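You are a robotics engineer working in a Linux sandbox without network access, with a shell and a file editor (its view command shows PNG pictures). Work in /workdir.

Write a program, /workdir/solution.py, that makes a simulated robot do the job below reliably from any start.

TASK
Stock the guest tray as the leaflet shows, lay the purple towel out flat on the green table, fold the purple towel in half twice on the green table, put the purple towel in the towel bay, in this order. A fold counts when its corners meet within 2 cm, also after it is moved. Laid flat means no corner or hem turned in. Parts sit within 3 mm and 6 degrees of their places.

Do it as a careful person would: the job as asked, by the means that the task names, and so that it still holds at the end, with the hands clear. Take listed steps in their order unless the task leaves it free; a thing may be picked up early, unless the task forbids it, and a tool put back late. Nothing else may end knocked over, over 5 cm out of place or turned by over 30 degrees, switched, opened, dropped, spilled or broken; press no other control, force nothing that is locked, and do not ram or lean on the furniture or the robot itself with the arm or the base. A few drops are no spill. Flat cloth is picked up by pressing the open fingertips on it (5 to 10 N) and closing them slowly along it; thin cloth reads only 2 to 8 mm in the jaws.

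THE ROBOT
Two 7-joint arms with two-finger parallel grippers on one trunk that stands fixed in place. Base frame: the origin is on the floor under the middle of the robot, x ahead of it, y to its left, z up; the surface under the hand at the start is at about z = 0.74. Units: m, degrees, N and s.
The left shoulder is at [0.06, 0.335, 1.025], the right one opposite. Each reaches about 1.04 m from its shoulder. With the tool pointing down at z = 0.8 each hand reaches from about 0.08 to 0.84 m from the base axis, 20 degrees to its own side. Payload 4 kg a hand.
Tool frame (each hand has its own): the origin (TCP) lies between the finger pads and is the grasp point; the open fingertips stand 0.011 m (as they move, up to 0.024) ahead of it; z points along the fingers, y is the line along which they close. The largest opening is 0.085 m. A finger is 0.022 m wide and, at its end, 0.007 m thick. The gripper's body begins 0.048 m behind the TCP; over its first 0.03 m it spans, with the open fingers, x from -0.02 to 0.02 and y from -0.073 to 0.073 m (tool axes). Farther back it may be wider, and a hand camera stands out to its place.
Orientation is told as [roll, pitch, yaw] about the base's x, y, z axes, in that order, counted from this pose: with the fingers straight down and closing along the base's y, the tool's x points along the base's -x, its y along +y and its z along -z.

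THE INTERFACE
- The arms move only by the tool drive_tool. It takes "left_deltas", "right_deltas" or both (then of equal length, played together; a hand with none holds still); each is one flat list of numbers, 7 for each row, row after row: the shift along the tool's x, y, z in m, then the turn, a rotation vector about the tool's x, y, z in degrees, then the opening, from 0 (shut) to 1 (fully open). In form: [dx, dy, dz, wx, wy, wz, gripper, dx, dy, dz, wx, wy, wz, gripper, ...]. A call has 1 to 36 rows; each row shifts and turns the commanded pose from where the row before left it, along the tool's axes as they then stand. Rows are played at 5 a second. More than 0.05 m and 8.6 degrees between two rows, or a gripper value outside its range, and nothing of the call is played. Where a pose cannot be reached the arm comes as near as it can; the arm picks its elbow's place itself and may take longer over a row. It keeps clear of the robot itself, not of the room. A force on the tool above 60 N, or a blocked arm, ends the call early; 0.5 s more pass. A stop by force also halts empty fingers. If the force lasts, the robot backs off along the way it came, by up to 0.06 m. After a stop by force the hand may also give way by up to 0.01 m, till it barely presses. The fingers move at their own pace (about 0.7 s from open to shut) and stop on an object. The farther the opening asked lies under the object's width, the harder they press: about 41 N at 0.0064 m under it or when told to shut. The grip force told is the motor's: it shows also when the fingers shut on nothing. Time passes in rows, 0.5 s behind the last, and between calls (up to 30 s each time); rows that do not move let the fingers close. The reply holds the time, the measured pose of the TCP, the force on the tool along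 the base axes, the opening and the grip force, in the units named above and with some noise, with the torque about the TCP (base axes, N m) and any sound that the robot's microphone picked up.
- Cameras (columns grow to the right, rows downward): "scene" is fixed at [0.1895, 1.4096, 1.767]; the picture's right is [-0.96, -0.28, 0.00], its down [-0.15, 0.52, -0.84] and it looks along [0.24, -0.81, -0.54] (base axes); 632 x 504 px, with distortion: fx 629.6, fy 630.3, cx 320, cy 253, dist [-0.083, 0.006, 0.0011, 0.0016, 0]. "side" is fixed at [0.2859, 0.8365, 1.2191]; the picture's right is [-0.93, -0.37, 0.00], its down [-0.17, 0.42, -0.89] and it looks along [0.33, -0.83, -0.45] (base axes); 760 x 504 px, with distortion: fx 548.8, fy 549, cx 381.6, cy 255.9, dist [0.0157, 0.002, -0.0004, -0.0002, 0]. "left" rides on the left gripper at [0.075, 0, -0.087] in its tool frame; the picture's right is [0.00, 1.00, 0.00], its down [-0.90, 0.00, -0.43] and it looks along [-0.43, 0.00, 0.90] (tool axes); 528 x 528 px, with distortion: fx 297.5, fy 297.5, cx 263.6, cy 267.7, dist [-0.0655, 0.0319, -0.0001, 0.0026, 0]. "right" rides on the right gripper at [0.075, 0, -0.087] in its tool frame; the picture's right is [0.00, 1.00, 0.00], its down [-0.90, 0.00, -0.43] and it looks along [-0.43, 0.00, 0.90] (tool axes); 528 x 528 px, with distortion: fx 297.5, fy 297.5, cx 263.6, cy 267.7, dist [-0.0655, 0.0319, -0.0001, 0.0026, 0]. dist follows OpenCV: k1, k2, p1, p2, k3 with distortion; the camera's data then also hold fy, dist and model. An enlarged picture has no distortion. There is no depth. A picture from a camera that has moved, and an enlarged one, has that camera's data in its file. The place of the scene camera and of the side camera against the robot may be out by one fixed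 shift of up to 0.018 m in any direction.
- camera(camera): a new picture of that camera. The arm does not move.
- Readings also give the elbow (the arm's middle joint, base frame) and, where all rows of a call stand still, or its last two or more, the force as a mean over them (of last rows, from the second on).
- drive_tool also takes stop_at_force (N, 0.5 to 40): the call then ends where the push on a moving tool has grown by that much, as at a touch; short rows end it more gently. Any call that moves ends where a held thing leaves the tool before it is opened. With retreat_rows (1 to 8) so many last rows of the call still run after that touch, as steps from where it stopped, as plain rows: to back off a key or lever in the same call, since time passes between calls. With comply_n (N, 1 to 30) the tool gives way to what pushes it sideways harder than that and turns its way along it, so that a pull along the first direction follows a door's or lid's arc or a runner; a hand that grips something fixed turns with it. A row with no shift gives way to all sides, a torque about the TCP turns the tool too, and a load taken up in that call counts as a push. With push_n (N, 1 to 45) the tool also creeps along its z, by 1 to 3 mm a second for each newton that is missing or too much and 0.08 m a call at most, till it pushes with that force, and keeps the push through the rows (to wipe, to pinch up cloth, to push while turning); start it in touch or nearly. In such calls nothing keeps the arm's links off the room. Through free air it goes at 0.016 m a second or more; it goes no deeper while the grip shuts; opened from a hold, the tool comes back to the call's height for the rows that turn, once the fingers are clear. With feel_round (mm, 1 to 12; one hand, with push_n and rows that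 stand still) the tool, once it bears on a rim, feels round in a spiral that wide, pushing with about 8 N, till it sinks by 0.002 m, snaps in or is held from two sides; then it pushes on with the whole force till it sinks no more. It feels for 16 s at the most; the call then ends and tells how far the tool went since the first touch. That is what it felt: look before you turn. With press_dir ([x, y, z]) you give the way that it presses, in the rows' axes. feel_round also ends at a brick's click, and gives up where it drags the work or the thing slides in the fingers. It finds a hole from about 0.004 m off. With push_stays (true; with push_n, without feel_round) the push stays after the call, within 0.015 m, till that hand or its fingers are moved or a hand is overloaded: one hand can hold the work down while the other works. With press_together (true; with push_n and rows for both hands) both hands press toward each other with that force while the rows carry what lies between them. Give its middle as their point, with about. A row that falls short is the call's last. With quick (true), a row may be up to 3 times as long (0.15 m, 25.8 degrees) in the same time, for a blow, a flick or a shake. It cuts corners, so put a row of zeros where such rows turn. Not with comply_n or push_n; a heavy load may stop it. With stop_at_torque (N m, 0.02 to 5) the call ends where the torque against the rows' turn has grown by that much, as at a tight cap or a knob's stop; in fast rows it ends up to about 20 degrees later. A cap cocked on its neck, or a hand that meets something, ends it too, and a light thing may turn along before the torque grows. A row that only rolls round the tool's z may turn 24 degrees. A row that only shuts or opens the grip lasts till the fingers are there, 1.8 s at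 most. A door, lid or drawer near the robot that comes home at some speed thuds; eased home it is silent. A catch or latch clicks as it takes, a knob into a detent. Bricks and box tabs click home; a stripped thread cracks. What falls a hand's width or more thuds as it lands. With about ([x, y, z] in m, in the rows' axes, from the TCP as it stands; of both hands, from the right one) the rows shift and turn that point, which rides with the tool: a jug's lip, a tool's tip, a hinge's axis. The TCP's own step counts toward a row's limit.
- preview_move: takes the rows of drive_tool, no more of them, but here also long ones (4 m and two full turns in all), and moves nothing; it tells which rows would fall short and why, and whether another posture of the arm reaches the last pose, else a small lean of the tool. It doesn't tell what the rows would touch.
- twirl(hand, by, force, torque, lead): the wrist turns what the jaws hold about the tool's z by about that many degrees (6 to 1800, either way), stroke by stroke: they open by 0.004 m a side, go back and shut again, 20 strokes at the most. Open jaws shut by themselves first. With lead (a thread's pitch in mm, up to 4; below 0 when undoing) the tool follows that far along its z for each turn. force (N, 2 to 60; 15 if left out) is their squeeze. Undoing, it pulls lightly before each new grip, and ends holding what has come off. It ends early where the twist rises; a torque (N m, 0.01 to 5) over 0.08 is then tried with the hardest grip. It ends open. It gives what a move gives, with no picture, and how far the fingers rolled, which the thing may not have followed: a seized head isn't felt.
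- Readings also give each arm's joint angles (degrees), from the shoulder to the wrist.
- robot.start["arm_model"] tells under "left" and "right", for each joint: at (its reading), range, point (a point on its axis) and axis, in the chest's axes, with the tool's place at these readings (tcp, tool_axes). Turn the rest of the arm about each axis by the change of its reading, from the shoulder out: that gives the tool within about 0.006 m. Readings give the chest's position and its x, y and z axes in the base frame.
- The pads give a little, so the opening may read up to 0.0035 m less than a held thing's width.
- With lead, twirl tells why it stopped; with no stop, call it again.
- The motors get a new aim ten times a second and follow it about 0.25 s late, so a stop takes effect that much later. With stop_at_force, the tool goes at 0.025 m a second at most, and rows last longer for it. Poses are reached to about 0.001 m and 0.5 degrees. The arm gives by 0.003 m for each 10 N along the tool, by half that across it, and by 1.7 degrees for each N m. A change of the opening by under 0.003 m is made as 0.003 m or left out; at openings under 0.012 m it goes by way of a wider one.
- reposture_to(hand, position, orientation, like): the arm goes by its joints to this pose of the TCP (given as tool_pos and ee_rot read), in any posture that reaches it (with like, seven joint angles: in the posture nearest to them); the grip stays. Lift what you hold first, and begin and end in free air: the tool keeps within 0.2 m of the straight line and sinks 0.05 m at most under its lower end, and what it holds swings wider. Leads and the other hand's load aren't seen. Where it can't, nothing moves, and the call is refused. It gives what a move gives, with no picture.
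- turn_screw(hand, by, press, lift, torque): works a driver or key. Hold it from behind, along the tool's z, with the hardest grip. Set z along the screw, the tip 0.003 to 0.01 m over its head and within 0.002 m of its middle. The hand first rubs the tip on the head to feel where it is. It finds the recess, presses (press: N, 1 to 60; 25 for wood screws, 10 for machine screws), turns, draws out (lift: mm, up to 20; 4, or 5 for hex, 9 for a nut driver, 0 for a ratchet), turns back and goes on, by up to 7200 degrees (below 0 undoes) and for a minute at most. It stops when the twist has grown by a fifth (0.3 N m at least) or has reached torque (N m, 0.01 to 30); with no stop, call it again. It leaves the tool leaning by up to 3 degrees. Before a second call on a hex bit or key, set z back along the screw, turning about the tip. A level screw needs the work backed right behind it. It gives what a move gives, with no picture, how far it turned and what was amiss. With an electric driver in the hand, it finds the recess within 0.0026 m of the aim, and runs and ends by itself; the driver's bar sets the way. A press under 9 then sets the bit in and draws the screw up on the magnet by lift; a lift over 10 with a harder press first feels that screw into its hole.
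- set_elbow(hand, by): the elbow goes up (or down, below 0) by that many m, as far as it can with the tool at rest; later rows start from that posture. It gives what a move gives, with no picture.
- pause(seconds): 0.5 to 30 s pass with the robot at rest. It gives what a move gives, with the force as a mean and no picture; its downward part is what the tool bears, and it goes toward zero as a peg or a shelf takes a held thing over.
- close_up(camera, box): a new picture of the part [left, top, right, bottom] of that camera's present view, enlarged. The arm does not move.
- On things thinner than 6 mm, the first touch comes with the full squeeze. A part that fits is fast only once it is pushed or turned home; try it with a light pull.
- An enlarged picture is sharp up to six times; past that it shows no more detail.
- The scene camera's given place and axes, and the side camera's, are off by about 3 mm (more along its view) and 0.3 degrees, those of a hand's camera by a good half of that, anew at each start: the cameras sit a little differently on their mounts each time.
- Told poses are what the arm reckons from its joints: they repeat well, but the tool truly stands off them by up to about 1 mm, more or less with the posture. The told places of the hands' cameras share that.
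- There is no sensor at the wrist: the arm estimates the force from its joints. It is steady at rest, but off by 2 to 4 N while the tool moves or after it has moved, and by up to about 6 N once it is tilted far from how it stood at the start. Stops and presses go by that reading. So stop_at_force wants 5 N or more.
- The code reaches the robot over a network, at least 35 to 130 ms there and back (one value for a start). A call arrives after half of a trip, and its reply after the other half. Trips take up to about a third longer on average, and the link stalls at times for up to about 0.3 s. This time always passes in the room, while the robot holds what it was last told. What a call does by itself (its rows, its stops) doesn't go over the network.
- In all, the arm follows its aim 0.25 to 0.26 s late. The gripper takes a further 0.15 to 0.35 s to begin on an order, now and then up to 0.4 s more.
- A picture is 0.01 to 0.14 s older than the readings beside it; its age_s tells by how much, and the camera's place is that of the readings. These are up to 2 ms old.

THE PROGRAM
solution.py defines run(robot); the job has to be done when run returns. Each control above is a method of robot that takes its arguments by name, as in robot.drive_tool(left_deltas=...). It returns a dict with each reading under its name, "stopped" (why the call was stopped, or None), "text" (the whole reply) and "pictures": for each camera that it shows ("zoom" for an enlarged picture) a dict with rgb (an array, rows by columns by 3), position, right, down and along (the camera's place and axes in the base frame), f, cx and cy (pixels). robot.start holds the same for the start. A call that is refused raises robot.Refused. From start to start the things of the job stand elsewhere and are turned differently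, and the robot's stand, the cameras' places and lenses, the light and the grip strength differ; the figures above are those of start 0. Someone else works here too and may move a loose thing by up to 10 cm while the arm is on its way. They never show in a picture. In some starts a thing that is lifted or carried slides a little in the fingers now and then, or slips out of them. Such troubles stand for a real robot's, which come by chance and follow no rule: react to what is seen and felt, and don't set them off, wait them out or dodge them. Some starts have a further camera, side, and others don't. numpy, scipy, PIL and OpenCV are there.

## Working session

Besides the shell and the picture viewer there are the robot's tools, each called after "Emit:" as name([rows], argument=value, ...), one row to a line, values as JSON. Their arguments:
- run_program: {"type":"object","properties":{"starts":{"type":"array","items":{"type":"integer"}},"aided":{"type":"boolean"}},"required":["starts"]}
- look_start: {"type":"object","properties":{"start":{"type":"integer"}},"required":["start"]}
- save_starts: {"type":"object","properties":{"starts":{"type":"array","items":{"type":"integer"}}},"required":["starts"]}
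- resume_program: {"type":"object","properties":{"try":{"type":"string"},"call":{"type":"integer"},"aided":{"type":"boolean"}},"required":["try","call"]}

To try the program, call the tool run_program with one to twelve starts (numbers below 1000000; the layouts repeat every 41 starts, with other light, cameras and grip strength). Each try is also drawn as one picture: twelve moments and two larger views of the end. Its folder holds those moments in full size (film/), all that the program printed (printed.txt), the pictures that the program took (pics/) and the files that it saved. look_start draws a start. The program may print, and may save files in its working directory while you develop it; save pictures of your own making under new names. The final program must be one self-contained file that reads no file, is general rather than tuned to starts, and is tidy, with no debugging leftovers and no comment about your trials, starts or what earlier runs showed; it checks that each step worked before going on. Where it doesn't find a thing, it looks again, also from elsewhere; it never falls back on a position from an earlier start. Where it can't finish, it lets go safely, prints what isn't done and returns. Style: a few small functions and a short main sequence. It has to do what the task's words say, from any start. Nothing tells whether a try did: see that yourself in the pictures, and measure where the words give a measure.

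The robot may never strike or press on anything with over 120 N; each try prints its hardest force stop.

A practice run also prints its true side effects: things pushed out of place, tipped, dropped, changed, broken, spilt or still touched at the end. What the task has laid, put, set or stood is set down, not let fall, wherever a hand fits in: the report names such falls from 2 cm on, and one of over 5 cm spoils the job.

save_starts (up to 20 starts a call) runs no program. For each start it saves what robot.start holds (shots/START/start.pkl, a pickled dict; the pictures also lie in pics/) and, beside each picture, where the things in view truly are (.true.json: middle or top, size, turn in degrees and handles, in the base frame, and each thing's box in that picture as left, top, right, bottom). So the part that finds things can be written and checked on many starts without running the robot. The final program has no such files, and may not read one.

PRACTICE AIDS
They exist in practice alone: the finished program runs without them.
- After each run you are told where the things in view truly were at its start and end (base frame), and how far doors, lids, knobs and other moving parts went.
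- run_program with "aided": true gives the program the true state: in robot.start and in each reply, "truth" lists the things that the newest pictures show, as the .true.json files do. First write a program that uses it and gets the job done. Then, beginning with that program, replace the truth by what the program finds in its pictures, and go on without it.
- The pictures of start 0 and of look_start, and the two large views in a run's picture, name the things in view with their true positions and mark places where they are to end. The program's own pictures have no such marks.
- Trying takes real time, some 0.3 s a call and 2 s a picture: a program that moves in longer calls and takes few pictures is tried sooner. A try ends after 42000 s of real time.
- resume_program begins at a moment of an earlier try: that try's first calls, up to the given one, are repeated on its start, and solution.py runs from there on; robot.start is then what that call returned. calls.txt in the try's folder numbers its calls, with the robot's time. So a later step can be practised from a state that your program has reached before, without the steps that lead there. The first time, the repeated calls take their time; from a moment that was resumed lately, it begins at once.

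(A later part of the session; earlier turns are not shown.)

```bash
cd /workdir; cat src/g_parts.py
```

```text
# ---------------------------------------------------------------- stocking the tray

NUDGES = np.array([(0, 0, 0), (0, 0, 0), (1, 0, 0), (0, 1, 0), (-1, 0, 0), (0, -1, 0), (1, -1, 0), (-1, 1, 0), (1, 1, 0), (-1, -1, 0)]) * 0.0007
CORNER_FIRST = [(-3, 4, 12), (-3, -2, 12), (3, -2.5, 12), (3, -5, 11), (2, -8, 6), (0, -11, 0)]  # outward, up (mm), lean


def tidied(part, frame):
    """A fitted pose made exact where the part plainly stands level. A round part keeps its spin, or is given one."""
    rotation = frame[:3, :3]
    if not part.shape.symmetry and 45 < tilt_of(frame) < 160:
        rotation = turn(Z, heading(rotation[:, 2])) @ turn(Y, tilt_of(frame))
    elif not part.shape.symmetry:
        rotation = turn(swing(part.frame[:3, 2], rotation[:, 2])) @ part.frame[:3, :3]
    if tilt_of(frame) < 3:
        rotation = turn(swing(rotation[:, 2], Z)) @ rotation
    return pose(place(frame, part.shape.middle), rotation) @ pose(-part.shape.middle)


def hollowness(shape, frame, view):
    """Above zero if the view shows a rim where the shape has one, below if it shows a closed face there."""
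    points, normals, on_rim = outline(shape, frame, view)
    seen = on_rim & view.sees(points)
    return nearest_edges(view, view.project(points[seen]), normals[seen], seen[seen], 2)[1].mean() - 0.23 if seen.any() else 0


def either_way_up(scene, part, view):
    """The fit of the part near where it was, end for end if that matches better."""
    shape, fits = part.shape.bare(), []
    ends = (0,) if part.shape in (BOX, SOAP) else (0, 180)
    for guess, end in zip(rocked(shape, part.frame, np.outer(ends, part.frame[:3, 1])), ends):
        yawed = rocked(shape, guess, np.outer((0, -12, 12, -24, 24) if tilt_of(part.frame) > 45 else (0,), Z))
        score, frame = match(shape, yawed, [view], 0.012, LOOSE, [other.middle for other in scene.others(part)])
        fits.append((score + hollowness(shape, frame, view) - 0.03 * bool(end), score, frame))
    note('close', part.name, [np.round(f[:2], 2).tolist() for f in fits], show(max(fits, key=by_score)[2]))  #dev
    return max(fits, key=by_score)[1:]


def floor_under(scene, part, point):
    """The height of what the part stands on there: its seat, the board or the table."""
    seat = scene.seat(part)[:3, 3]
    if part.deep and np.linalg.norm(flat(point - seat)) < 0.012:
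        return seat[2]
    return TABLE + (BOARD.size[2] if scene.board.covers(point) else 0)


def close_look(scene, hand, part, tool, opening):
    """Hover at a pose and fit the part from there. One that rests level on a floor is fitted as just that."""
    park(scene, hand.other)
    travel(scene, hand, tool, min(opening, JAWS)).arrive()
    view, shape = scene.look(hand), part.shape.bare()
    score, frame = either_way_up(scene, part, view)
    middle = place(frame, shape.middle)
    floor = floor_under(scene, part, middle)
    rolls = (0, 90) if shape.symmetry and lies(frame) else (0,)
    levels = [resting(shape, levelled(frame[:3, :3] @ turn(Z, roll)), middle, floor) for roll in rolls]
    level_score, level = match(shape, levels, [view], 0.008, (5, 5, 0.1, 0.1, 0.1, 10))
    note('  level', round(level_score, 2), show(level), truly(scene, part, level))  #dev
    if level_score > score - 0.06:
        score, frame = level_score, level
    keep(view, part.name + '_close', [(part.shape, frame)])  #dev
    if score < (SURE if shape.label else 0.5):
        raise part.missed(f'the {part.name} is no longer where it was')
    part.frame = by_print(part.shape, tidied(part, frame), [view])
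    return view


def find_label(scene, hand, part):
    """Look at a standing bottle from one side after another; tells whether its label has been seen."""
    misfit = np.zeros(360)
    for _ in range(4):
        planner = Planner(scene, part)
        tools = [part.frame @ grip for grip, width in grips(part, 0)
                 if np.isfinite(planner.cost(hand, part.frame @ grip, width, PICK_ROOM))]
        if not tools:
            break
        tool = min(tools, key=lambda tool: abs(angle_between(tool[:3, 0], -part.frame[:3, 1]) - 35))
        view = close_look(scene, hand, part, backed(tool), part.shape.size[0] + PICK_ROOM)
        if tilt_of(part.frame) > 1:
            break
        misfit += label_fit(part.shape, pose(part.frame[:3, 3]), view)[0]
        part.frame = pose(part.frame[:3, 3], turn(Z, misfit.argmin()))
        note('label', show(part.frame), truly(scene, part, part.frame))  #dev
        if label_aspect(part.frame, view) < 80:
            return True
    return False


def squeeze(hand, part, width):
    """Close on a part no harder than it takes: a toothbrush box would be crushed by jaws that shut."""
    hand.grip(width - (0.0045 if part.shape is BOX else 0.0028))
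    if hand.reading('grip_force') < 9:
        hand.grip(hand.opening - 0.0032)
    if abs(hand.reading('width') - width) > 0.004 or not hand.holds():
        raise Trouble(f'the fingers missed the {part.name}')


def pick(scene, part, plan, replan):
    """Hover over the part, look again, take hold of it and queue the lift."""
    hand = plan.hand
    for _ in range(3):
        hover = backed(part.frame @ plan.grip)
        expected = part.frame
        close_look(scene, hand, part, hover, plan.width + PICK_ROOM)
        if angle_between(expected[:3, 2], part.frame[:3, 2]) > 45:
            raise Trouble(f'the {part.name} lies the other way round')
        if np.isinf(Planner(scene, part).cost(hand, part.frame @ plan.grip, plan.width, PICK_ROOM)):
            plan = replan()
        if plan is None or plan.hand is not hand:
            raise Trouble(f'the {part.name} lies otherwise than it seemed')
        error = inverse(hover) @ backed(part.frame @ plan.grip)
        if np.linalg.norm(error[:3, 3]) < 0.03 and np.linalg.norm(rotvec(error[:3, :3])) < 25:
            break
    grasp = part.frame @ plan.grip
    hand.go(backed(grasp, BACK_OFF - 0.015), min(plan.width + PICK_ROOM, JAWS), 0.015).play()
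    if hand.go(grasp, stride=0.005).play(stop_at_force=10):
        raise Trouble(f'the fingers met something over the {part.name}')
    squeeze(hand.go(grasp), part, plan.width)
    note('grip', part.name, plan.width, hand.reading('width'), hand.reading('grip_force'), rel(hand.measured(), grasp, grasp[:3, :3]), hand.reading('joint angles'))  #dev
    error = inverse(hand.aim) @ grasp  # the jaws make up for the rest of the arm's error
    hand.load, hand.held = part, pose(error[:3, 3] * (1, 0, 1), turn(Y, rotvec(error[:3, :3])[1])) @ inverse(plan.grip)
    part.seated, part.fell_at, part.missed_at = False, None, ()
    DEV['fresh'] = True  #dev
    hand.shift(0.024 * (part.frame[:3, 2] if tilt_of(part.frame) < 20 else Z), stride=0.012)
    return plan


def look_in_hand(hand, view, doubt=0.08):
    """Find how the held part sits in the jaws: as before, unless it has slid beyond doubt. Tells whether it was found."""
    tool, shape = hand.aim, hand.load.shape.bare()
    axes, expected = tool[:3, :3], tool @ hand.held
    score, frame = match(shape, [expected], [view], 0.002, (2, 0.6, 0.05, 0.4, 0.4, 0.3), axes=axes)
    end_on = hand.load.shape is BOX and np.linalg.norm(flat(place(inverse(expected), view.position))) < 0.018
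    angles = [0] if end_on else range(-15, 16, 3)  # seen end on, a box does not show its tilt
    slid = [moved(tool @ pose(rotation=turn(Y, angle)) @ hand.held, -Z * drop) for angle in angles for drop in np.arange(0, 0.013, 0.002)]
    slid_score, slid_frame = match(shape, slid, [view], 0.003, (2, 0.6, 2, 0.5, 3, 0.5), axes=axes)
    note('in hand', hand.load.name, round(score, 2), rel(frame, expected, axes), '| slid', round(slid_score, 2), rel(slid_frame, expected, axes))  #dev
    note('   exp', truly(None, hand.load, expected), 'fit', truly(None, hand.load, frame)[9:27], 'slid', truly(None, hand.load, slid_frame)[9:27])  #dev
    if slid_score > score + doubt * (1 + angle_between(slid_frame[:3, 2], frame[:3, 2]) / 10):
        note('SLID')  #dev
        score, frame = slid_score, slid_frame
    if score > 0.35:
        spin = shape.label and label_spin(shape, frame, [view]) or 0
        hand.held = inverse(tool) @ frame @ pose(rotation=turn(Z, spin))
    hand.load.frame = tool @ hand.held
    return score > 0.35


def lower(hand, goal, force=7, beyond=0.008):
    """Go down until the held part bears on something; tells how far above the goal it ended."""
    hand.go(moved(goal, -beyond * Z), stride=0.002).play(stop_at_force=force)
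    return ((hand.aim - goal) @ hand.held)[2, 3]


def release(hand):
    """Open the jaws a little and queue the way back."""
    hand.load.frame = hand.aim @ hand.held
    hand.load = None
    hand.grip(hand.reading('width') + PUT_ROOM)
    hand.go(backed(hand.aim), stride=0.022)


def set_down(scene, hand, goal):
    """Carry the held part to a pose on the table and leave it there."""
    part = hand.load
    travel(scene, hand, moved(goal @ inverse(hand.held), 0.022 * Z)).arrive()
    view = scene.look(hand)
    keep(view, part.name + '_relay', [(part.shape, hand.aim @ hand.held)])  #dev
    look_in_hand(hand, view)
    tool = goal @ inverse(hand.held)
    hand.go(moved(tool, 0.008 * Z), stride=0.007).play()
    above = lower(hand, tool, beyond=tool[2, 3] - TABLE)
    note('set down', round(above * 1000, 1), hand.reading('force'))  #dev
    if above > 0.01:
        raise Trouble(f'something is in the way of the {part.name}')
    release(hand)
    part.frame = settled(part.shape, goal)


def put_aside(scene, hand):
    """Set the held part down on a free spot of the table, upright if the grip allows it."""
    part, grip = hand.load, inverse(hand.held)
    planner = Planner(scene, part)
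    for tip, spot in itertools.product([np.eye(3), levelled((hand.aim @ hand.held)[:3, :3])], relay_spots(scene, part)):
        goals = [resting(part.shape, turn(Z, yaw) @ tip, spot, TABLE) for yaw in range(0, 360, 15)]
        costs = [planner.cost(hand, goal @ grip, hand.reading('width'), PUT_ROOM) + abs(hand.unwound(goal @ grip) - hand.yaw) / 400
                 for goal in goals]
        if np.isfinite(min(costs)):
            return set_down(scene, hand.shift(0.025 * Z, stride=0.012), goals[np.argmin(costs)])


def sight_tray(scene, view, spot):
    """Fit the tray anew, so that a spot on its top (mm) is just where this view shows it."""
    rest = view.without(part for part in scene.parts if part.seated or part is scene.arms.right.load)
    score, frame = match(TRAY, [scene.tray.frame], [rest], 0.01, (5, 5, 0.5, 0.1, 0.1, 2))
    note('tray', round(score, 2), show(frame), 'moved', mm(10 * (frame - scene.tray.frame)[:2, 3]))  #dev
    if score < 0.36 + 20 * distance(frame[:3, 3], scene.tray.frame[:3, 3]):
        raise Trouble('the tray is no longer where it was')
    spot = np.array([*spot, TRAY_TOP]) / 1000
    seen = view.on_level(view.project(place(frame, spot)), TABLE + spot[2])
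    scene.tray.frame = pose(seen, turn(Z, heading(frame[:3, 0]))) @ pose(-spot)


def sight_seat(scene, hand, doubt=0.08):
    """Fit the held part and the tray in one picture, so that they share the camera's errors."""
    view = scene.look(hand)
    found = look_in_hand(hand, view, doubt)
    keep(view, hand.load.name + '_seat', [(hand.load.shape, hand.load.frame), (TRAY, scene.tray.frame)])  #dev
    if not found:
        raise Trouble(f'the {hand.load.name} has shifted in the fingers')
    sight_tray(scene, view, hand.load.seat[:2])


def corner_first(scene, hand, home, attempt):
    """Lean a box over its slot, and queue the rest: a corner dips in, slides into the slot's corner, and the box is righted.

    The depth of the dip is felt for. Tells how much higher than expected it was found.
    """
    part, planner = hand.load, Planner(scene, hand.load)
    ways = []
    for side in (X + Y, X - Y, Y - X, -X - Y):
        corner, mouth = side * part.shape.size / 2, home @ hand.held @ pose(Z * part.depth)
        boxes = [mouth @ pose(corner + (side * out + Z * up) / 1000, turn(np.cross(Z, side), lean)) @ pose(-corner)
                 for out, up, lean in CORNER_FIRST]
        way = [box @ inverse(hand.held) for box in boxes]
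        ways.append((planner.cost(hand, way[2], hand.reading('width'), 0), way))
    ways = [way for cost, way in sorted(ways, key=by_score) if np.isfinite(cost)]
    note('   corners', len(ways))  #dev
    if not ways:
        hand.go(moved(home, Z * (part.depth + 0.003)), stride=0.012).play()
        return 0
    first, *rest = ways[attempt % len(ways)]
    hand.go(first, stride=0.012).play()
    error = lower(hand, rest[0], 5) + 0.001
    note('   felt', round(error * 1000, 1), hand.reading('force'))  #dev
    for tool in rest:
        hand.go(moved(tool, Z * error), stride=0.01)
    return error


def seat(scene, hand, spin):
    """Lower the held part into its seat in small steps; where it catches on the rim, look and try again."""
    part = hand.load

    def over(height, nudge=(0, 0, 0)):
        foot = moved(scene.seat(part) @ spin, Z * (part.depth + height) + flat(hand.aim[:3, :3] @ nudge))
        return foot @ inverse(hand.held)

    planned = over(-part.depth)
    travel(scene, hand, over(0.018)).arrive()
    sight_seat(scene, hand)
    for attempt, nudge in enumerate(NUDGES[:5] if part.shape is BOX else NUDGES):
        home = over(-part.depth)
        turned = np.linalg.norm(rotvec((inverse(planned) @ home)[:3, :3])) > 4
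        if turned and np.isinf(Planner(scene, part).cost(hand, home, hand.reading('width'), PUT_ROOM)):
            raise Trouble(f'the {part.name} has turned in the fingers')
        hand.go(over(0.008), stride=0.006).play()
        sight_seat(scene, hand, 0.03 if attempt and part.shape is BOX else 0.08)
        home = over(-part.depth, nudge)
        if part.shape is BOX and VAR.get('boxerr'): e = VAR['boxerr'][part.seat[0] > 50]; home = moved(home, Z * e); note('INJECT height', e)  #dev
        if part.shape is BOX:
            home = moved(home, Z * corner_first(scene, hand, home, attempt))
        else:
            for height in (0.005, 0.003):
                hand.go(over(height, nudge)).play()
            hand.go(over(0.0015, nudge))
        if fault(part): lower(hand.go(over(0.0015, np.array([0.003, 0, 0]) * DEV['rng'].choice((1, -1)))), over(-part.depth), 9); return release(hand)  #dev
        above = lower(hand, home)
        note('lowered', part.name, round(above * 1000, 1), rel(hand.aim @ hand.held, home @ hand.held, hand.aim[:3, :3]), hand.reading('force'), hand.reading('joint angles'))  #dev
        if 0.0015 < above < 0.7 * part.depth and part.deep:
            above = lower(hand, home, 11)
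            note('  again', round(above * 1000, 1))  #dev
        if above < -0.0065:
            raise Trouble(f'there is nothing under the {part.name}')
        if above < (0.45 * part.depth if part.deep else 0.0014):
            return release(hand)
        if above > 0.7 * part.depth and part.shape is not BOX:
            hand.held = inverse(hand.aim) @ moved(hand.aim @ hand.held, Z * (part.depth - above))
        hand.shift(Z * max(0.004, part.depth - above), stride=0.004)
    raise Trouble(f'the {part.name} would not go into its seat')


def check_seated(scene, hand, part):
    """Look from two places whether the part is in its seat, and not perched on the rim or cocked."""
    views, sideways = [scene.look(hand)], hand.aim[:3, 1]
    toward_shoulder = np.sign(sideways @ (hand.shoulder - hand.aim[:3, 3]))
    with suppress(Trouble):
        travel(scene, hand, within_reach(hand, moved(hand.aim, 0.07 * toward_shoulder * sideways + 0.04 * Z))).play()
    views.append(scene.look(hand))
    home = pose(scene.seat(part)[:3, 3], levelled(part.frame[:3, :3]))
    shape, cocked = part.shape.bare(above=part.depth * part.deep), 1 if part.deep else 4
    score, frame = match(shape, [home], views, 0.003, (2, 2, 0.5, 0.5, 0.5, 3))
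    perched = [moved(home, Z * part.depth * share) for share in ((0, 1) if part.deep else (0, 0.5, 1))]
    rival = match(shape, perched, views, 0.005, (3, 3, 2, cocked, cocked, 3))
    note('check seated/free', round(score, 2), round(rival[0], 2))  #dev
    if rival[0] > score + (0.06 if part.deep else 0.025):
        score, frame = rival
    off = place(frame, shape.middle) - place(home, shape.middle)
    DEV['blind'] = False  #dev
    frame = by_print(part.shape, frame, views)
    if part.shape is BOX and VAR.get('upend') == part.seat[0] and not DEV.get('upended'): frame = frame @ pose(0.16 * Z, turn(Y, 180)); DEV['upended'] = DEV['blind'] = True; note('INJECT upend')  #dev
    note('check', part.name, round(score, 2), mm(off * 10), round(tilt_of(frame), 1), truly(scene, part, frame))  #dev
    for k, view in enumerate(views): keep(view, part.name + '_check%d' % k, [(part.shape, home)])  #dev
    part.seated = (score > LIKELY and tilt_of(frame) < 4.5 and np.linalg.norm(flat(off)) < 0.004 and off[2] < 0.4 * part.depth
                   and not (shape.label and label_belies(shape, pose(frame[:3, 3], scene.seat(part)[:3, :3]), views)))
    part.frame = home if part.seated else frame
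    if not part.seated:
        raise Trouble(f'the {part.name} does not sit in its place')


def relay_plan(scene, part):
    planner = Planner(scene, part)
    return planner.to_relay() or (planner.to_turn_over() if tilt_of(part.frame) > 45 else None)


def relay(scene, part):
    """Stand a part where the right hand can take it on from, or lay it so that it can be stood up, or clear a neighbour away."""
    near = [other for other in scene.others(part) if not other.seated and distance(other.middle, part.middle) < 0.12]
    for each in [part] + sorted(near, key=lambda other: distance(other.middle, part.middle)):
        if plan := relay_plan(scene, each):
            note('relay', each.name, plan.hand.name, round(plan.cost, 2), show(plan.goal), 'grip', show(plan.grip))  #dev
            plan = pick(scene, each, plan, lambda: relay_plan(scene, each))
            return set_down(scene, plan.hand, plan.goal)
    raise part.missed(f'neither hand can get at the {part.name}')


def seating_plan(scene, part):
    """How the right hand can take the part to its seat from where it stands, if it can."""
    part.frame = tidied(part, part.frame)
    if tilt_of(part.frame) > 1 or part.shape.label and not find_label(scene, scene.arms.right, part):
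        return None
    return Planner(scene, part).to_seat(part.frame)


def stock(scene, part):
    """Bring one part to its seat: by way of a relay spot, unless the right hand can take it as it stands."""
    for thing in (scene.tray, part):
        if thing.lost:
            raise Trouble(f'the {thing.name} is not to be seen')
    for _ in range(5):
        if plan := seating_plan(scene, part):
            break
        relay(scene, part)
    else:
        raise Trouble(f'the {part.name} could not be stood up')
    note('seat', part.name, round(plan.cost, 2), 'grip', show(plan.grip))  #dev
    plan = pick(scene, part, plan, lambda: Planner(scene, part).to_seat(part.frame))
    seat(scene, plan.hand, pose(rotation=scene.seat(part)[:3, :3].T @ plan.goal[:3, :3]))
    plan.hand.play()
    check_seated(scene, plan.hand, part)
```

```bash
cd /workdir; grep -n -i -B12 -A6 "check soap" runs/056_start358/log.txt | cut -c1-260 | head -90; cat src/c_shapes.py; cat dev/ih.py
```

```text
103-[147 308 496] close soap dish [[1.22, 0.91], [0.88, 0.91]] [411.7 -61.7 739.1] yaw 30.2 tilt 0.5
104-[147 308 496]   level 0.89 [411.9 -62.  739.9] yaw 30.1 tilt 0.0 TRUE err [-0.1 -1.  -0.1] yaw 30.0 tilt 0 z 0.749
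105-[150 313 502] grip soap dish 0.074 0.074 17.9 [-0.4 -0.6  0.2] r[ 0.3 -0.3 -0.4] [32.7, 41.6, -6.4, 107.3, 7.8, 31.2, -103.6]
106-[152 320 514] in hand soap dish 0.8 [ 0.9  0.  -0. ] r[-0.3  0.1  0.2] | slid 0.82 [0.2 0.1 0.9] r[-0.3 -1.6  0.3]
107-[152 320 514]    exp TRUE err [-1.3 -0.3 -0.2] yaw -56.0 tilt 0 z 0.794 fit [-2.  -0.8 -0.2] y slid [-1.7 -0.5 -1.1] y
108-[152 320 514] tray 0.92 [ 640.1 -501.9  739.7] yaw -55.1 tilt 0.0 moved [-9, 9]
109-[154 321 517] in hand soap dish 0.84 [-0.2 -0.  -0. ] r[-0.1  0.  -0. ] | slid 0.88 [-1.8  0.3  1.9] r[-0.  -4.   0.2]
110-[154 321 517]    exp TRUE err [-1.7 -0.4  0.1] yaw -55.0 tilt 0 z 0.782 fit [-1.5 -0.3  0.1] y slid [-0.9  0.5 -1.8] y
111-[154 321 517] tray 0.92 [ 640.5 -501.6  739.8] yaw -55.1 tilt 0.0 moved [6, 4]
112-[157 325 524] lowered soap dish 3.3 [-0.6  0.4 -3.3] r[ 0.  -0.4 -0. ] [0.7, 1.1, -1.4] [-1.4, 54.6, 14.2, 69.6, -14.2, 56.7, -127.5]
113-[158 327 528]   again 0.9
114-[163 331 535] check seated/free 0.83 0.87
115:[163 331 535] check soap dish 0.83 [-7, -13, 2] 0.1 TRUE err [-3.3 -1.7 -1.8] yaw -55.0 tilt 7 z 0.772
116-[163 331 536] relay soap left 0.49 [412. -60. 740.] yaw 165.0 tilt 0.0 grip [ 0.   0.  37.4] yaw 180.0 tilt 180.0
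117-[166 342 548] elbow left 0.047 [40.2, 47.4, 52.8, 91.4, -38.0, 67.2, 116.1]
118-[167 344 550]    -> [22.2, 39.3, 19.8, 90.7, -14.1, 58.2, 96.1]
119-[168 344 551] close soap [[0.97, 0.97]] [522.3 247.9 745.5] yaw 86.2 tilt 1.1
120-[168 344 551]   level 0.96 [522.6 247.5 747. ] yaw 86.1 tilt 0.0 TRUE err [-0.4  0.5 -0. ] yaw -94.0 tilt 0 z 0.759
121-[169 346 552] TRUTH moved yellow soap bar [0.586, 0.255, 0.759] -92.0 0
--
137-[200 420 661] close soap [[0.97, 0.97]] [410.1 -65.5 737.4] yaw 89.6 tilt 4.7
138-[200 420 661]   level 0.97 [411.5 -65.6 740. ] yaw 89.6 tilt 0.0 TRUE err [-1.5 -0.6 -0. ] yaw -90.0 tilt 0 z 0.752
139-[203 425 667] grip soap 0.062 0.0621 17.9 [ 0.2 -0.3 -0.6] r[0.1 0.2 0.3] [36.4, 39.8, -0.6, 107.6, 0.9, 32.4, -38.3]
140-[205 432 681] in hand soap 0.92 [0.9 0.2 0. ] r[-0.   0.2 -0. ] | slid 0.95 [-0.   0.1  1.4] r[ 0.1 -0.6 -0.2]
141-[205 432 681]    exp TRUE err [0.1 0.5 0.6] yaw 126.0 tilt 0 z 0.806 fit [-0.7  0.1  0.6] y slid [-0.1  0.5 -0.8] y
142-[205 432 681] tray 0.95 [ 640.3 -501.5  739.2] yaw -55.3 tilt 0.2 moved [13, 15]
143-[207 433 684] in hand soap 0.93 [ 0.2 -0.2  0. ] r[ 0.   0.2 -0. ] | slid 0.95 [-1.2 -0.3  1.5] r[ 0.1 -2.8 -0.1]
144-[207 433 684]    exp TRUE err [-0.7  0.5  0.2] yaw 125.0 tilt 0 z 0.799 fit [-0.8  0.3  0.2] y slid [-0.1  0.7 -1.3] y
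145-[207 433 684] tray 0.95 [ 640.4 -501.6  739.7] yaw -55.2 tilt 0.0 moved [5, 1]
146-[210 438 692] lowered soap 5.0 [ 0.8 -0.6 -5. ] r[ 0.1  0.2 -0.3] [0.0, 0.9, -0.2] [7.6, 56.5, 34.1, 68.5, -31.4, 63.8, -117.1]
147-[211 440 696]   again 4.3
148-[216 443 702] check seated/free 0.95 0.95
149:[216 443 702] check soap 0.95 [4, -7, 3] 0.1 TRUE err [-0.2 -0.2 -2.7] yaw 125.0 tilt 7 z 0.779
150-[216 443 702] relay shampoo left 0.05 [412. -64. 740.] yaw -15.0 tilt 0.0 grip [ 0.   0.  72.4] yaw -135.0 tilt 180.0
151-[220 454 715] close shampoo [[0.88, 0.88], [0.65, 0.68]] [426.2 355.7 748.2] yaw -4.0 tilt 0.2
152-[220 454 715]   level 0.87 [426.5 355.8 747. ] yaw -4.5 tilt 0.0 TRUE err [-0.5  0.8  0. ] yaw -4.0 tilt 0 z 0.79
153-[223 460 721] grip shampoo 0.03 0.0296 17.4 [ 0.4  0.1 -1. ] r[ 0.2 -0.3  0. ] [9.8, 28.6, 18.9, 120.3, -16.4, 33.1, 156.8]
154-[225 466 732] in hand shampoo 0.86 [-0.1 -0.1  0. ] r[-0.1 -0.   0. ] | slid 0.86 [-0.3 -0.1  0.5] r[-0.1  0.2  0. ]
155-[225 466 732]    exp TRUE err [-0.3  0.6 -0.7] yaw -17.0 tilt 0 z 0.806 fit [-0.2  0.5 -0.7] y slid [ 0.2  0.7 -1.2] y

# ---------------------------------------------------------------- shapes (sizes given in mm)

def loop(length, width, corner, height, at=(0, 0)):
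    """The outline of a level rectangle with rounded corners."""
    points = []
    for quarter, (sx, sy) in enumerate([(1, 1), (-1, 1), (-1, -1), (1, -1)]):
        for angle in np.radians(90 * quarter + np.linspace(0, 90, 2 + int(min(corner, 10)))):
            points.append([at[0] + sx * (length / 2 - corner) + corner * np.cos(angle),
                           at[1] + sy * (width / 2 - corner) + corner * np.sin(angle), height])
    return np.array(points) / 1000


def ring(diameter, height, at=(0, 0)):
    return loop(diameter, diameter, diameter / 2, height, at)


def prism(length, width, corner, bottom, top, at=(0, 0)):
    return np.vstack([loop(length, width, corner, bottom, at), loop(length, width, corner, top, at)])


def lathed(*profile):
    return np.vstack([ring(diameter, height) for diameter, height in profile])


@dataclass(eq=False)
class Shape:
    """Convex solids, rims that are darker inside, and a colour range (hue, saturation, value)."""
    solids: list
    rims: list
    colour: tuple
    symmetry: int  # the turn after which it looks the same; 0 if round
    blocks: list = None  # what the hand must avoid, if not the solids
    label: str = None  # how white a bottle's lettering is (0 to 9), every 5 degrees across its -y side
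    topple: float = 90  # its tilt when it has fallen over

    @cached_property
    def points(self):
        return np.vstack(self.solids)

    @cached_property
    def size(self):
        return np.ptp(self.points, axis=0)

    @cached_property
    def middle(self):
        return Z * (self.points[:, 2].min() + self.size[2] / 2)

    @property
    def sides(self):
        """The attitudes in which it lies when it has fallen over."""
        return [turn(Y, self.topple)] + [turn(X, 90)] * bool(self.symmetry)

    def lit(self, attitude):
        """The same shape, allowed to look brighter if it is tipped over, with its sides to the light."""
        return self if attitude[2, 2] > 0.7 else replace(self, colour=(*self.colour[:2], (self.colour[2][0], 1.5)))

    def bare(self, above=0):
        """The same shape in any colour, and only as much of it as stands above a height."""
        return replace(self, solids=[np.maximum(solid, (-1, -1, above)) for solid in self.solids], colour=ANY_COLOUR)


ANY_COLOUR = ((0, 360), (0, 1), (0, 9))


def bottle(colour, label):
    return Shape([lathed((28, 0), (30, 1), (30, 65), (20, 71.5)), lathed((20, 71.5), (20, 86))], [], colour, 0, label=label)


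CUP = Shape([lathed((55, 0), (56, 1), (56, 74.3), (54.6, 75))], [ring(50, 75)], ((125, 175), (0.18, 0.6), (0.08, 0.62)), 0)
LID = Shape([lathed((46, 0), (48, 6)), lathed((58, 6), (58, 9), (16, 13)), lathed((15, 13), (15, 26), (13, 28))], [],
            ((110, 190), (0.02, 0.32), (0.5, 1.5)), 0, topple=142)
BOX = Shape([np.vstack([prism(24, 18, 1, 0.7, 159.3), prism(22.6, 16.6, 0.5, 0, 160)]), prism(23.4, 17.4, 0.5, 159.6, 159.7)], [],
            ((37, 85), (0.14, 0.52), (0.23, 1.3)), 180)
DISH = Shape([np.vstack([loop(65, 41, 1.5, 0), loop(71.4, 47.4, 4.7, 1.3), prism(74, 50, 6, 4.5, 18)])], [loop(68.6, 44.6, 3, 18)],
             ((0, 360), (0, 0.15), (0.55, 1.5)), 180)
SOAP = Shape([np.vstack([prism(62, 38, 5, 3, 21), prism(56, 32, 2, 0, 24)])], [], ((38, 75), (0.42, 1), (0.45, 1.5)), 180)
BLUE_BOTTLE = bottle(((178, 225), (0.25, 1), (0.25, 1.3)), '028999999699999996999999950')
PINK_BOTTLE = bottle(((320, 375), (0.14, 0.8), (0.25, 1.3)), '015545854245665652577564110')
LEAFLET = Shape([np.vstack([loop(420, 193, 0, 0), loop(420, 2, 0, 265, (0, 70))])], [], ((0, 360), (0, 0.16), (0.5, 1.5)), 360,
                [prism(420, 193 - 0.63 * low, 0, low, low + 26.5, (0, 0.315 * low)) for low in np.arange(10) * 26.5])
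PADS = Shape([prism(21.8, 37.5, 4.9, 42.6, 49.05)[:, [0, 2, 1]] * (1, side, 1) + (0.0004, 0, -0.008) for side in (1, -1)],
             [], ANY_COLOUR, 360)

TRAY_TOP = 26
CUP_HOLE, DISH_RECESS, BAY = (-62, 135), (-58, 66), (0, -70)
BOX_SLOTS, BOTTLE_HOLES = [(12, 142), (72, 142)], [(14, 66), (76, 66)]
TRAY = Shape([prism(210, 350, 0.5, 0, TRAY_TOP)],
             [ring(57.6, TRAY_TOP, CUP_HOLE), loop(75.6, 51.6, 0, TRAY_TOP, DISH_RECESS), loop(198, 198, 0, TRAY_TOP, BAY)]
             + [loop(25.6, 19.6, 0, TRAY_TOP, at) for at in BOX_SLOTS]
             + [ring(31.5, TRAY_TOP, at) for at in BOTTLE_HOLES], ((15, 44), (0.33, 0.85), (0.15, 1.1)), 360,
             [prism(210, 350, 0, 0, 5)] + [prism(*size, 0, 0, TRAY_TOP, at) for size, at in [
                 ((210, 146), (0, 102)), ((210, 6), (0, -172)), ((6, 350), (102, 0)), ((6, 350), (-102, 0))]])
BOARD = Shape([prism(200, 300, 0, 0, 7)], [], ((0, 360), (0, 0.3), (0.14, 0.52)), 180)
HOLDER = Shape([prism(36, 30, 0, 0, 20)], [], None, 180)
TOWEL_COLOUR = ((235, 300), (0.12, 1), (0.08, 1.2))
TABLE_COLOUR = ((120, 168), (0.12, 0.32), (0.45, 1.05))


def hand_blocks(width):
    """Boxes (low corner, high corner) in the tool frame that hold the gripper at this opening."""
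    inner, tip = width * 500, tip_ahead(width) * 1000
    finger = [((-8, inner, tip - 8), (8, inner + 7, tip)),
              ((-11, inner, tip - 38), (11, inner + 7, tip - 3)),
              ((-8, inner, tip - 38), (8, inner + 13, tip - 8)),
              ((-18, max(inner - 1, 0), tip - 60), (18, inner + 31, tip - 38)),
              ((-20, 0, -100), (20, 64 + inner / 4.5, -48))]
    mirrored = [((a[0], -b[1], a[2]), (b[0], -a[1], b[2])) for a, b in finger]
    behind = [((-55, -38, -125), (38, 38, -80)), ((38, -24, -122), (102, 24, -82)),
              ((-47, -47, -300), (47, 47, -125)), ((47, -45, -170), (82, 45, -138))]
    return np.array(finger + mirrored + behind) / 1000

# in-hand views of boxes: overlay of the kept pose
import sys,pickle; sys.path.insert(0,'/workdir')
import solution as S, numpy as np, cv2
def load(f):
    w=pickle.load(open(f,'rb')); v=S.View.__new__(S.View); v.rgb=np.float32(w['rgb'])/200; v.position=w['position']; v.matrix=w['matrix']; v.free=np.unpackbits(w['free'])[:528*528].reshape(528,528); return w,v
def draw(v,items,box=None,k=2):
    im=cv2.resize(np.uint8(np.clip(v.rgb*220,0,255)),None,fx=k,fy=k,interpolation=cv2.INTER_CUBIC)
    for shape,frame,col in items:
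        p,n,r=S.outline(shape,frame,v)
        for q,s in zip(v.project(p),v.sees(p)):
            if s: cv2.circle(im,(int((q[0]+.5)*k),int((q[1]+.5)*k)),1,col,-1)
    if box: im=im[box[1]*k:box[3]*k,box[0]*k:box[2]*k]
    return im[...,::-1]
if __name__=='__main__':
    ims=[]
    for f in sys.argv[1:]:
        w,v=load(f); fr=w['items'][0][1]
        ims+= [draw(v,[],(150,0,380,528)),draw(v,[(S.BOX,fr,(255,0,0))],(150,0,380,528))]
    cv2.imwrite('/workdir/view/a.png',np.hstack(ims))
```

```bash
cd /workdir; cat src/d_vision.py
```

```text
# ---------------------------------------------------------------- pictures

CAMERA_MOUNT, CAMERA_AXIS = np.array([0.075, 0, -0.087]), np.array([-0.43, 0, 0.9])
FAINT_EDGE = 0.005
SURE, LIKELY = 0.74, 0.42  # match scores
by_score = itemgetter(0)
CELL = 0.004
GRID = np.array([[(x, y, TABLE) for y in np.arange(-0.92, 0.8, CELL)] for x in np.arange(0.16, 1.08, CELL)])


class View:
    """An undistorted picture from a hand camera, with a mask of where the gripper is not."""

    def __init__(self, picture, tool, width, mount, balance=1):
        lens = np.array([[picture['f'], 0, picture['cx']], [0, picture.get('fy', picture['f']), picture['cy']], [0, 0, 1]])
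        self.rgb = cv2.undistort(np.float32(picture['rgb'][..., :3] / 255 * balance), lens, np.array(picture.get('dist', [0.0] * 5)))
        self.position = place(tool, mount)
        self.matrix = lens @ np.array([picture['right'], picture['down'], picture['along']])
        self.free = np.ones(self.rgb.shape[:2], np.uint8)
        for block in hand_blocks(width)[:10]:
            corners = np.array(list(itertools.product(*block.T)))
            self.fill(self.free, place(tool, corners), 0)
        self.free = cv2.erode(self.free, np.ones((5, 5), np.uint8), borderValue=0)

    def depth(self, points):
        return (points - self.position) @ self.matrix[2]

    def project(self, points):
        scaled = (points - self.position) @ self.matrix.T
        return scaled[..., :2] / np.maximum(scaled[..., 2:], 0.004)

    def pixels_per_metre(self, point):
        return np.linalg.norm(np.cross(self.matrix[0], self.matrix[2])) / max(self.depth(point), 0.05)

    def on_level(self, pixels, height):
        """Where the rays through these pixels meet a level plane."""
        rays = np.insert(np.asarray(pixels, float), 2, 1, axis=-1) @ np.linalg.inv(self.matrix).T
        return self.position + rays * (height - self.position[2]) / np.minimum(rays[..., 2:], -1e-3)

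    def fill(self, image, points, value):
        cv2.fillConvexPoly(image, cv2.convexHull(np.int32(np.round(self.project(points)))), value)

    def sees(self, points):
        return sample(self.free, self.project(points), cv2.INTER_NEAREST) > 0

    def without(self, things):
        """The same view with the outlines of these things masked out."""
        view = copy.copy(self)
        view.free = self.free.copy()
        for thing in things:
            for solid in thing.shape.solids:
                grown = solid + 0.002 * unit(solid - solid.mean(0))
                self.fill(view.free, place(thing.frame, grown), 0)
        view.edges = self.edges * view.free
        return view

    def table_colour(self):
        pixels = np.argwhere(self.free[::6, ::6])[:, ::-1] * 6
        x, y, _ = self.on_level(pixels, TABLE).T
        colours = self.rgb[pixels[:, 1], pixels[:, 0]][(x > 0.3) & (x < 0.85) & (abs(y) < 0.65)]
        greenness = np.log(colours[:, 1] / (np.maximum(colours[:, 0], colours[:, 2]) + 0.02) + 0.02)
        return np.median(colours[greenness > np.percentile(greenness, 65)], axis=0)

    def coloured(self, colour):
        """The mask of the pixels within a colour range."""
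        (low, high), saturation, value = colour
        hue, s, v = np.moveaxis(self.hsv, -1, 0)
        return np.float32(((hue - low) % 360 <= high - low) & (s >= saturation[0]) & (s <= saturation[1])
                          & (v >= value[0]) & (v <= value[1])) * self.free

    @cached_property
    def hsv(self):
        return cv2.cvtColor(cv2.GaussianBlur(self.rgb, (0, 0), 1.0), cv2.COLOR_RGB2HSV)

    @cached_property
    def tones(self):
        """Brightness and two colour differences; the colours weigh more, as shadows lack them."""
        mix = np.float32([[0.33, 0.34, 0.33], [1.5, -1.5, 0], [0.75, 0.75, -1.5]])
        return cv2.GaussianBlur(np.sqrt(self.rgb + 0.02) @ mix.T, (0, 0), 0.7)

    @cached_property
    def edges(self):
        """How much each pixel looks like an edge, for eight directions of its normal."""
        across, down = (cv2.Sobel(self.tones, cv2.CV_32F, *order, scale=1 / 8) for order in ((1, 0), (0, 1)))
        total = (across ** 2 + down ** 2).sum(-1)
        maps = []
        for angle in np.float32(np.arange(8) * np.pi / 8):
            power = ((across * np.cos(angle) + down * np.sin(angle)) ** 2).sum(-1)
            maps.append(cv2.GaussianBlur((power / (total + FAINT_EDGE ** 2)) ** 2, (0, 0), 0.8) * self.free)
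        return np.array(maps)


def sample(image, pixels, method=cv2.INTER_LINEAR):
    grid = np.float32(pixels).reshape(-1, pixels.shape[-2] if pixels.ndim > 2 else 1, 2)
    return cv2.remap(image, grid, None, method).reshape(pixels.shape[:-1] + image.shape[2:])


def on_grid(image, points):
    """The values of a map of the table under these points."""
    return sample(np.float32(image), (points - GRID[0, 0])[..., 1::-1] / CELL)


def away_from(point):
    """How far each cell of the table is from the vertical through a point."""
    return np.linalg.norm(flat(GRID - point), axis=-1)


def along_loop(view, corners):
    """Points on a closed line, evenly spaced in and around the picture, and its outward normals there."""
    sides = np.roll(corners, -1, axis=0) - corners
    pieces = 1 + int(abs(sides).max() / 0.02)
    corners = np.vstack([*(corners[:, None] + sides[:, None] * np.arange(pieces)[:, None] / pieces), corners[0]])
    pixels = view.project(corners)
    near = np.clip(pixels, -150, np.array(view.free.shape[::-1]) + 150)
    run = np.concatenate([[0], np.cumsum(np.linalg.norm(np.diff(near, axis=0), axis=1) + 1e-6)])
    count = int(np.clip(run[-1] / 3, 8, 200))
    side, part = np.divmod(np.interp((np.arange(count) + 0.5) * run[-1] / count, run, np.arange(len(run))), 1)
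    side, sense = np.int32(side), np.sign(cv2.contourArea(np.float32(pixels), True))
    return corners[side] + part[:, None] * np.diff(corners, axis=0)[side], unit(np.diff(pixels, axis=0)[side, ::-1] * (sense, -sense))


def outline(shape, frame, view):
    """The edges of a shape in a view: points, picture normals and whether each lies on a rim."""
    found, covers = [], []
    for solid in sorted((place(frame, solid) for solid in shape.solids), key=lambda s: distance(s.mean(0), view.position)):
        pixels = np.float32(view.project(solid))
        hull = cv2.convexHull(pixels, returnPoints=False)[:, 0]
        points, normals = along_loop(view, solid[hull])
        shown = np.array([all(cv2.pointPolygonTest(cover, tuple(pixel), True) < -1 for cover in covers)
                          for pixel in view.project(points)])
        found.append((points[shown], normals[shown], np.zeros(shown.sum(), bool)))
        covers.append(pixels[hull])
    if unit(view.position - place(frame, 2 * shape.middle)) @ frame[:3, 2] > 0.15:
        for rim in shape.rims:
            points, normals = along_loop(view, place(frame, rim))
            found.append((points, normals, np.ones(len(points), bool)))
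    return [np.concatenate(column) for column in zip(*found)]


def nearest_edges(view, pixels, normals, on_rim, reach):
    """How far along each normal the picture's edge lies, in pixels, and how clear it is (0 to 1)."""
    steps = np.arange(-reach - 1, reach + 1.1, 0.5)
    lines = pixels[:, None] + normals[:, None] * steps[:, None]
    sideways = normals[:, None, ::-1] * (1, -1)
    profile = sum(sample(view.tones, lines + sideways * side) for side in (-1, 0, 1)) / 3
    slope = profile[:, 2:] - profile[:, :-2]
    strength = np.where(on_rim[:, None], np.maximum(slope[..., 0], 0), np.linalg.norm(slope, axis=-1))
    before, here, after, steps = strength[:, :-2], strength[:, 1:-1], strength[:, 2:], steps[2:-2]
    clarity = here / (here + 3 * FAINT_EDGE) * (here >= before) * (here > after)
    best = np.arange(len(pixels)), np.argmax(clarity * np.exp(-0.5 * (steps / reach) ** 2), axis=1)
    bend = np.minimum(before + after - 2 * here, -1e-9)[best]
    return steps[best[1]] + np.clip(0.25 * (before - after)[best] / bend, -0.25, 0.25), clarity[best] ** 2


def refine(shape, frame, views, slack, axes=np.eye(3)):
    """Fit a shape's edges to the pictures. Slack: how far it may shift (mm) and turn on each axis."""
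    scaled = np.kron(np.eye(2), axes) / np.concatenate([np.array(slack[:3]) / 1000, np.radians(slack[3:])])
    stiffness, change = scaled @ scaled.T, np.zeros(6)
    for reach in (4, 3, 3, 2, 2, 1.5, 1.5):
        middle = place(frame, shape.middle)
        system, pull = stiffness, -stiffness @ change
        for view in views:
            points, normals, on_rim = outline(shape, frame, view)
            pixels = view.project(points)
            offsets, weights = nearest_edges(view, pixels, normals, on_rim, reach)
            weights *= view.sees(points) / (1 + (2.5 * offsets / reach) ** 2) ** 2
            gain = (normals @ view.matrix[:2] - (normals * pixels).sum(1)[:, None] * view.matrix[2]) / view.depth(points)[:, None]
            gain = np.hstack([gain, np.cross(points - middle, gain)])
            system, pull = system + gain.T @ (gain * weights[:, None]), pull + gain.T @ (offsets * weights)
        step = np.linalg.solve(system, pull)
        change += step
        frame = pose(middle + step[:3], turn(np.degrees(step[3:]))) @ pose(-middle) @ frame
    return frame


def likeness(shape, frame, layers, shifts):
    """How well the pictures show the shape's edges and colour (0 to 1), for each shift of it."""
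    edge, tint, weight = 0, 0, np.full(len(shifts), 1e-9)
    middle = place(frame, shape.middle)
    for view, edges, colour in layers:
        if view.depth(middle) < 0.03:
            continue
        points, normals, on_rim = outline(shape, frame, view)
        enough = min(0.6, 100 / len(points))
        stride = 1 + len(points) // 110 if len(shifts) > 1 else 1
        points, normals, on_rim = points[::stride], normals[::stride], on_rim[::stride]
        pixels = np.clip(np.round(view.project(points + shifts[:, None])), 0, np.array(colour.shape[::-1]) - 1)
        columns, rows = np.moveaxis(np.int32(pixels), -1, 0)
        directions = np.int32(np.round(np.arctan2(normals[:, 1], normals[:, 0]) / np.pi * 8)) % 8
        seen = view.free[rows, columns].mean(1)
        trust = seen ** 2 / view.depth(middle)
        edge = edge + trust * edges[directions, rows, columns].mean(1) / np.maximum(seen, enough)
        inner = view.project((points + 0.35 * (middle - points))[::2] + shifts[:, None])
        filled = sample(colour, inner).mean(1) / np.maximum(sample(view.free, inner).mean(1), 0.05)
        tint, weight = tint + trust * np.minimum(filled / 0.6, 1), weight + trust
    return edge * (0.2 + 0.8 * tint / weight) / weight


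def sweep(shape, guesses, views, radius, pitch, shun=()):
    """Slide each guess over a level grid; (score, pose) for the best place of each, best first."""
    steps = np.arange(-round(radius / pitch), round(radius / pitch) + 1) * pitch
    shifts = np.array([(x, y, 0) for x in steps for y in steps])
    layers = []
    for view in views:
        blur = np.ones((1 + 2 * int(0.6 * pitch * view.pixels_per_metre(guesses[0][:3, 3])),) * 2, np.uint8)
        layers.append((view, np.array([cv2.dilate(edges, blur) for edges in view.edges]), view.coloured(shape.colour)))
    found = []
    for guess in guesses:
        scores = likeness(shape, guess, layers, shifts)
        for other in shun:
            scores[np.linalg.norm(place(guess, shape.middle) + shifts - other, axis=1) < 0.022] = 0
        found.append((scores.max(), moved(guess, shifts[scores.argmax()])))
    return sorted(found, key=by_score, reverse=True)


def rocked(shape, frame, turns):
    """The pose turned about the shape's middle by each of these rotation vectors."""
    middle = place(frame, shape.middle)
    return [pose(middle, turn(by)) @ pose(-middle) @ frame for by in turns]


def match(shape, guesses, views, radius, slack, shun=(), axes=np.eye(3)):
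    """The score and pose of the best fit within a radius of one of the guesses."""
    coarse = min(shape.size.max() / 30, radius / 3)
    fine = min(coarse / 2.3, 2.5 / max(view.pixels_per_metre(guesses[0][:3, 3]) for view in views))
    rough = [frame for _, frame in sweep(shape, guesses, views, radius, coarse, shun)[:4]]
    if min(slack[3:5]) > 5:
        rough += rocked(shape, rough[0], [turn(Z, yaw) @ X * tilt for tilt in (8, 16) for yaw in range(0, 360, 45)])
    close = [frame for _, frame in sweep(shape, rough, views, 1.9 * coarse, fine, shun)[:4]]
    fitted = [refine(shape, frame, views, slack, axes) for frame in close]
    return sweep(shape, fitted, views, 0, 1e-4, shun)[0]


def contrast(view, frame, points, plain, normals):
    """How much whiter points on a part are than plain ones near them, and how squarely the view faces them."""
    whiteness = np.log(view.rgb.min(-1) + 0.05)
    points, plain = place(frame, points), place(frame, plain)
    facing = (unit(view.position - points) * (normals @ frame[:3, :3].T)).sum(-1) * view.sees(points) * view.sees(plain)
    return (sample(whiteness, view.project(points)) - sample(whiteness, view.project(plain))).mean(0), facing.mean(0)


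def label_fit(shape, frame, view):
    """A bottle's lettering against the view, for each degree of spin from this pose: the misfit and the correlation.

    A label out of sight has a middling misfit.
    """
    angles = np.arange(360)
    normals = np.array([turn(Z, angle) @ -Y for angle in angles])
    band = 0.015 * normals + Z * np.arange(0.042, 0.0505, 0.001)[:, None, None]
    ink, facing = contrast(view, frame, band, band * (1, 1, 0.5) + 0.032 * Z, normals)
    ink, weights = np.clip(ink, 0, 0.4), np.maximum(unit(facing) - 0.02, 0) ** 2
    lettering = np.interp(angles - angles[:, None], range(-65, 66, 5), np.array(list(shape.label), int) / 30, period=360)
    printed, seen = (unit((each - (each @ weights)[..., None] / (weights.sum() + 1e-9)) * weights ** 0.5) for each in (lettering, ink))
    return (lettering - ink) ** 2 @ weights + 2e-5 * lettering @ unit(facing), printed @ seen


def label_aspect(frame, view):
    """How many degrees round the bottle it is from its label to the camera."""
    return angle_between(flat(view.position - frame[:3, 3]), -frame[:3, 1])


def label_spin(shape, frame, views):
    """By how many degrees a bottle has spun from this pose; None if its lettering is not to be seen about there."""
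    spins = np.arange(-12, 13)
    facing = [view for view in views if label_aspect(frame, view) < 65]
    correlations = np.array([label_fit(shape, frame, view)[1][spins] for view in facing])
    if facing: note('label spin', spins[correlations.sum(0).argmax()], np.round(correlations.max(1), 2), [round(label_aspect(frame, view)) for view in views])  #dev
    return spins[correlations.sum(0).argmax()] if facing and correlations.max() > 0.5 else None


def label_belies(shape, frame, views):
    """Whether the views show that a bottle is turned otherwise than in this pose."""
    spin = label_spin(shape, frame, views)
    return min(label_aspect(frame, view) for view in views) < 55 if spin is None else abs(spin) > 4


def by_print(shape, frame, views):
    """The pose, turned end for end if it is a toothbrush box's and the white bristles in its print lie above its middle."""
    if shape is not BOX:
        return frame
    if DEV.get('blind'): return frame  #dev
    normals = np.array([Y, -Y])
    above = np.array([(x, 0, z) for x in (-0.002, 0, 0.002) for z in np.arange(0.084, 0.096, 0.002)])[:, None] + 0.009 * normals
    seen = [contrast(view, frame, above, above * (1, 1, -1) + 0.16 * Z, normals) for view in views]
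    whiter = sum((whiteness - 0.12) @ np.maximum(facing - 0.1, 0) for whiteness, facing in seen)
    note('print', round(whiter, 3))  #dev
    return frame @ pose(0.16 * Z, turn(Y, 180)) if whiter > 0.005 else frame


def overhead(views, images, points):
    """The mean of some picture-sized images at these points, over the views that show them."""
    total = sum(sample(image, view.project(points)) for view, image in zip(views, images))
    return total / np.maximum(sum(view.sees(points) * 1.0 for view in views), 1)


def candidates(shape, views, height, zone):
    """Points at this height where the shape's colour goes with edges that cross each other, likeliest first."""
    points, spread = flat(GRID) + Z * height, shape.size.max() / CELL / 2.7
    density = seen = 0
    for view in views:
        evidence = cv2.blur(np.dstack(view.edges), (5, 5)) * view.coloured(shape.colour)[..., None]
        by_direction = cv2.GaussianBlur(sample(evidence, view.project(points)) * zone[..., None], (0, 0), spread)
        density += np.minimum(by_direction[..., :4], by_direction[..., 4:]).sum(-1)
        seen += cv2.GaussianBlur(np.float32(view.sees(points)), (0, 0), spread)
    density /= np.maximum(seen, 1)
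    peaks = (density == ndimage.maximum_filter(density, int(1.5 * spread))) & (density > 0.04 * density.max())
    return points[peaks][np.argsort(-density[peaks])]


def resting(shape, rotation, point, floor):
    """The pose in which the shape, so turned, lies on a floor with its middle over a point."""
    frame = pose(flat(point), rotation) @ pose(-shape.middle)
    return moved(frame, Z * (floor - place(frame, shape.points)[:, 2].min()))


def best_of(matches):
    """The first match that is beyond doubt, or else the best one."""
    best = 0, None
    for score, frame in matches:
        best = (score, frame) if score > best[0] else best
        if score > SURE:
            break
    return best


def search(shape, views, zone, tip, floor, slack, tries, shun=()):
    """Matches for a shape that rests on a floor within a zone, tipped by a given rotation."""
    shape, size = shape.lit(tip), shape.size.max()
    upright = abs(tip[2, 2]) > 0.99
    yaws = np.arange(0, (shape.symmetry or 1) if upright else 360, 7.5 if size > 0.1 else 15)
    height = place(resting(shape, tip, Z, floor), shape.middle)[2]
    for point in candidates(shape, views, height, zone)[:tries]:
        near = [view for view in views if view.sees(point + flat(shape.points)).any()]
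        guesses = [resting(shape, turn(Z, yaw) @ tip, point, floor) for yaw in yaws]
        yield match(shape, guesses, near, min(0.6 * size, 0.03 + 0.35 * size), slack, shun) if near else (0, None)


def camera_mount(shots):
    """Where a hand camera really sits on its hand, from how it shows the open fingertips."""
    picture, tool, _ = shots[-1]
    brightest = np.max([shot[0]['rgb'] for shot in shots], axis=0)
    view = View({**picture, 'rgb': np.clip(brightest, 85, 150)}, tool, JAWS, CAMERA_MOUNT)
    view.free[:] = 1
    guesses = [moved(tool, Z * height) for height in np.arange(-0.005, 0.0051, 0.001)]
    fitted = refine(PADS, sweep(PADS, guesses, [view], 0.006, 0.0004)[0][1], [view], (3, 3, 3, 0.05, 0.05, 0.05))
    return CAMERA_MOUNT - place(inverse(tool), fitted[:3, 3])
```

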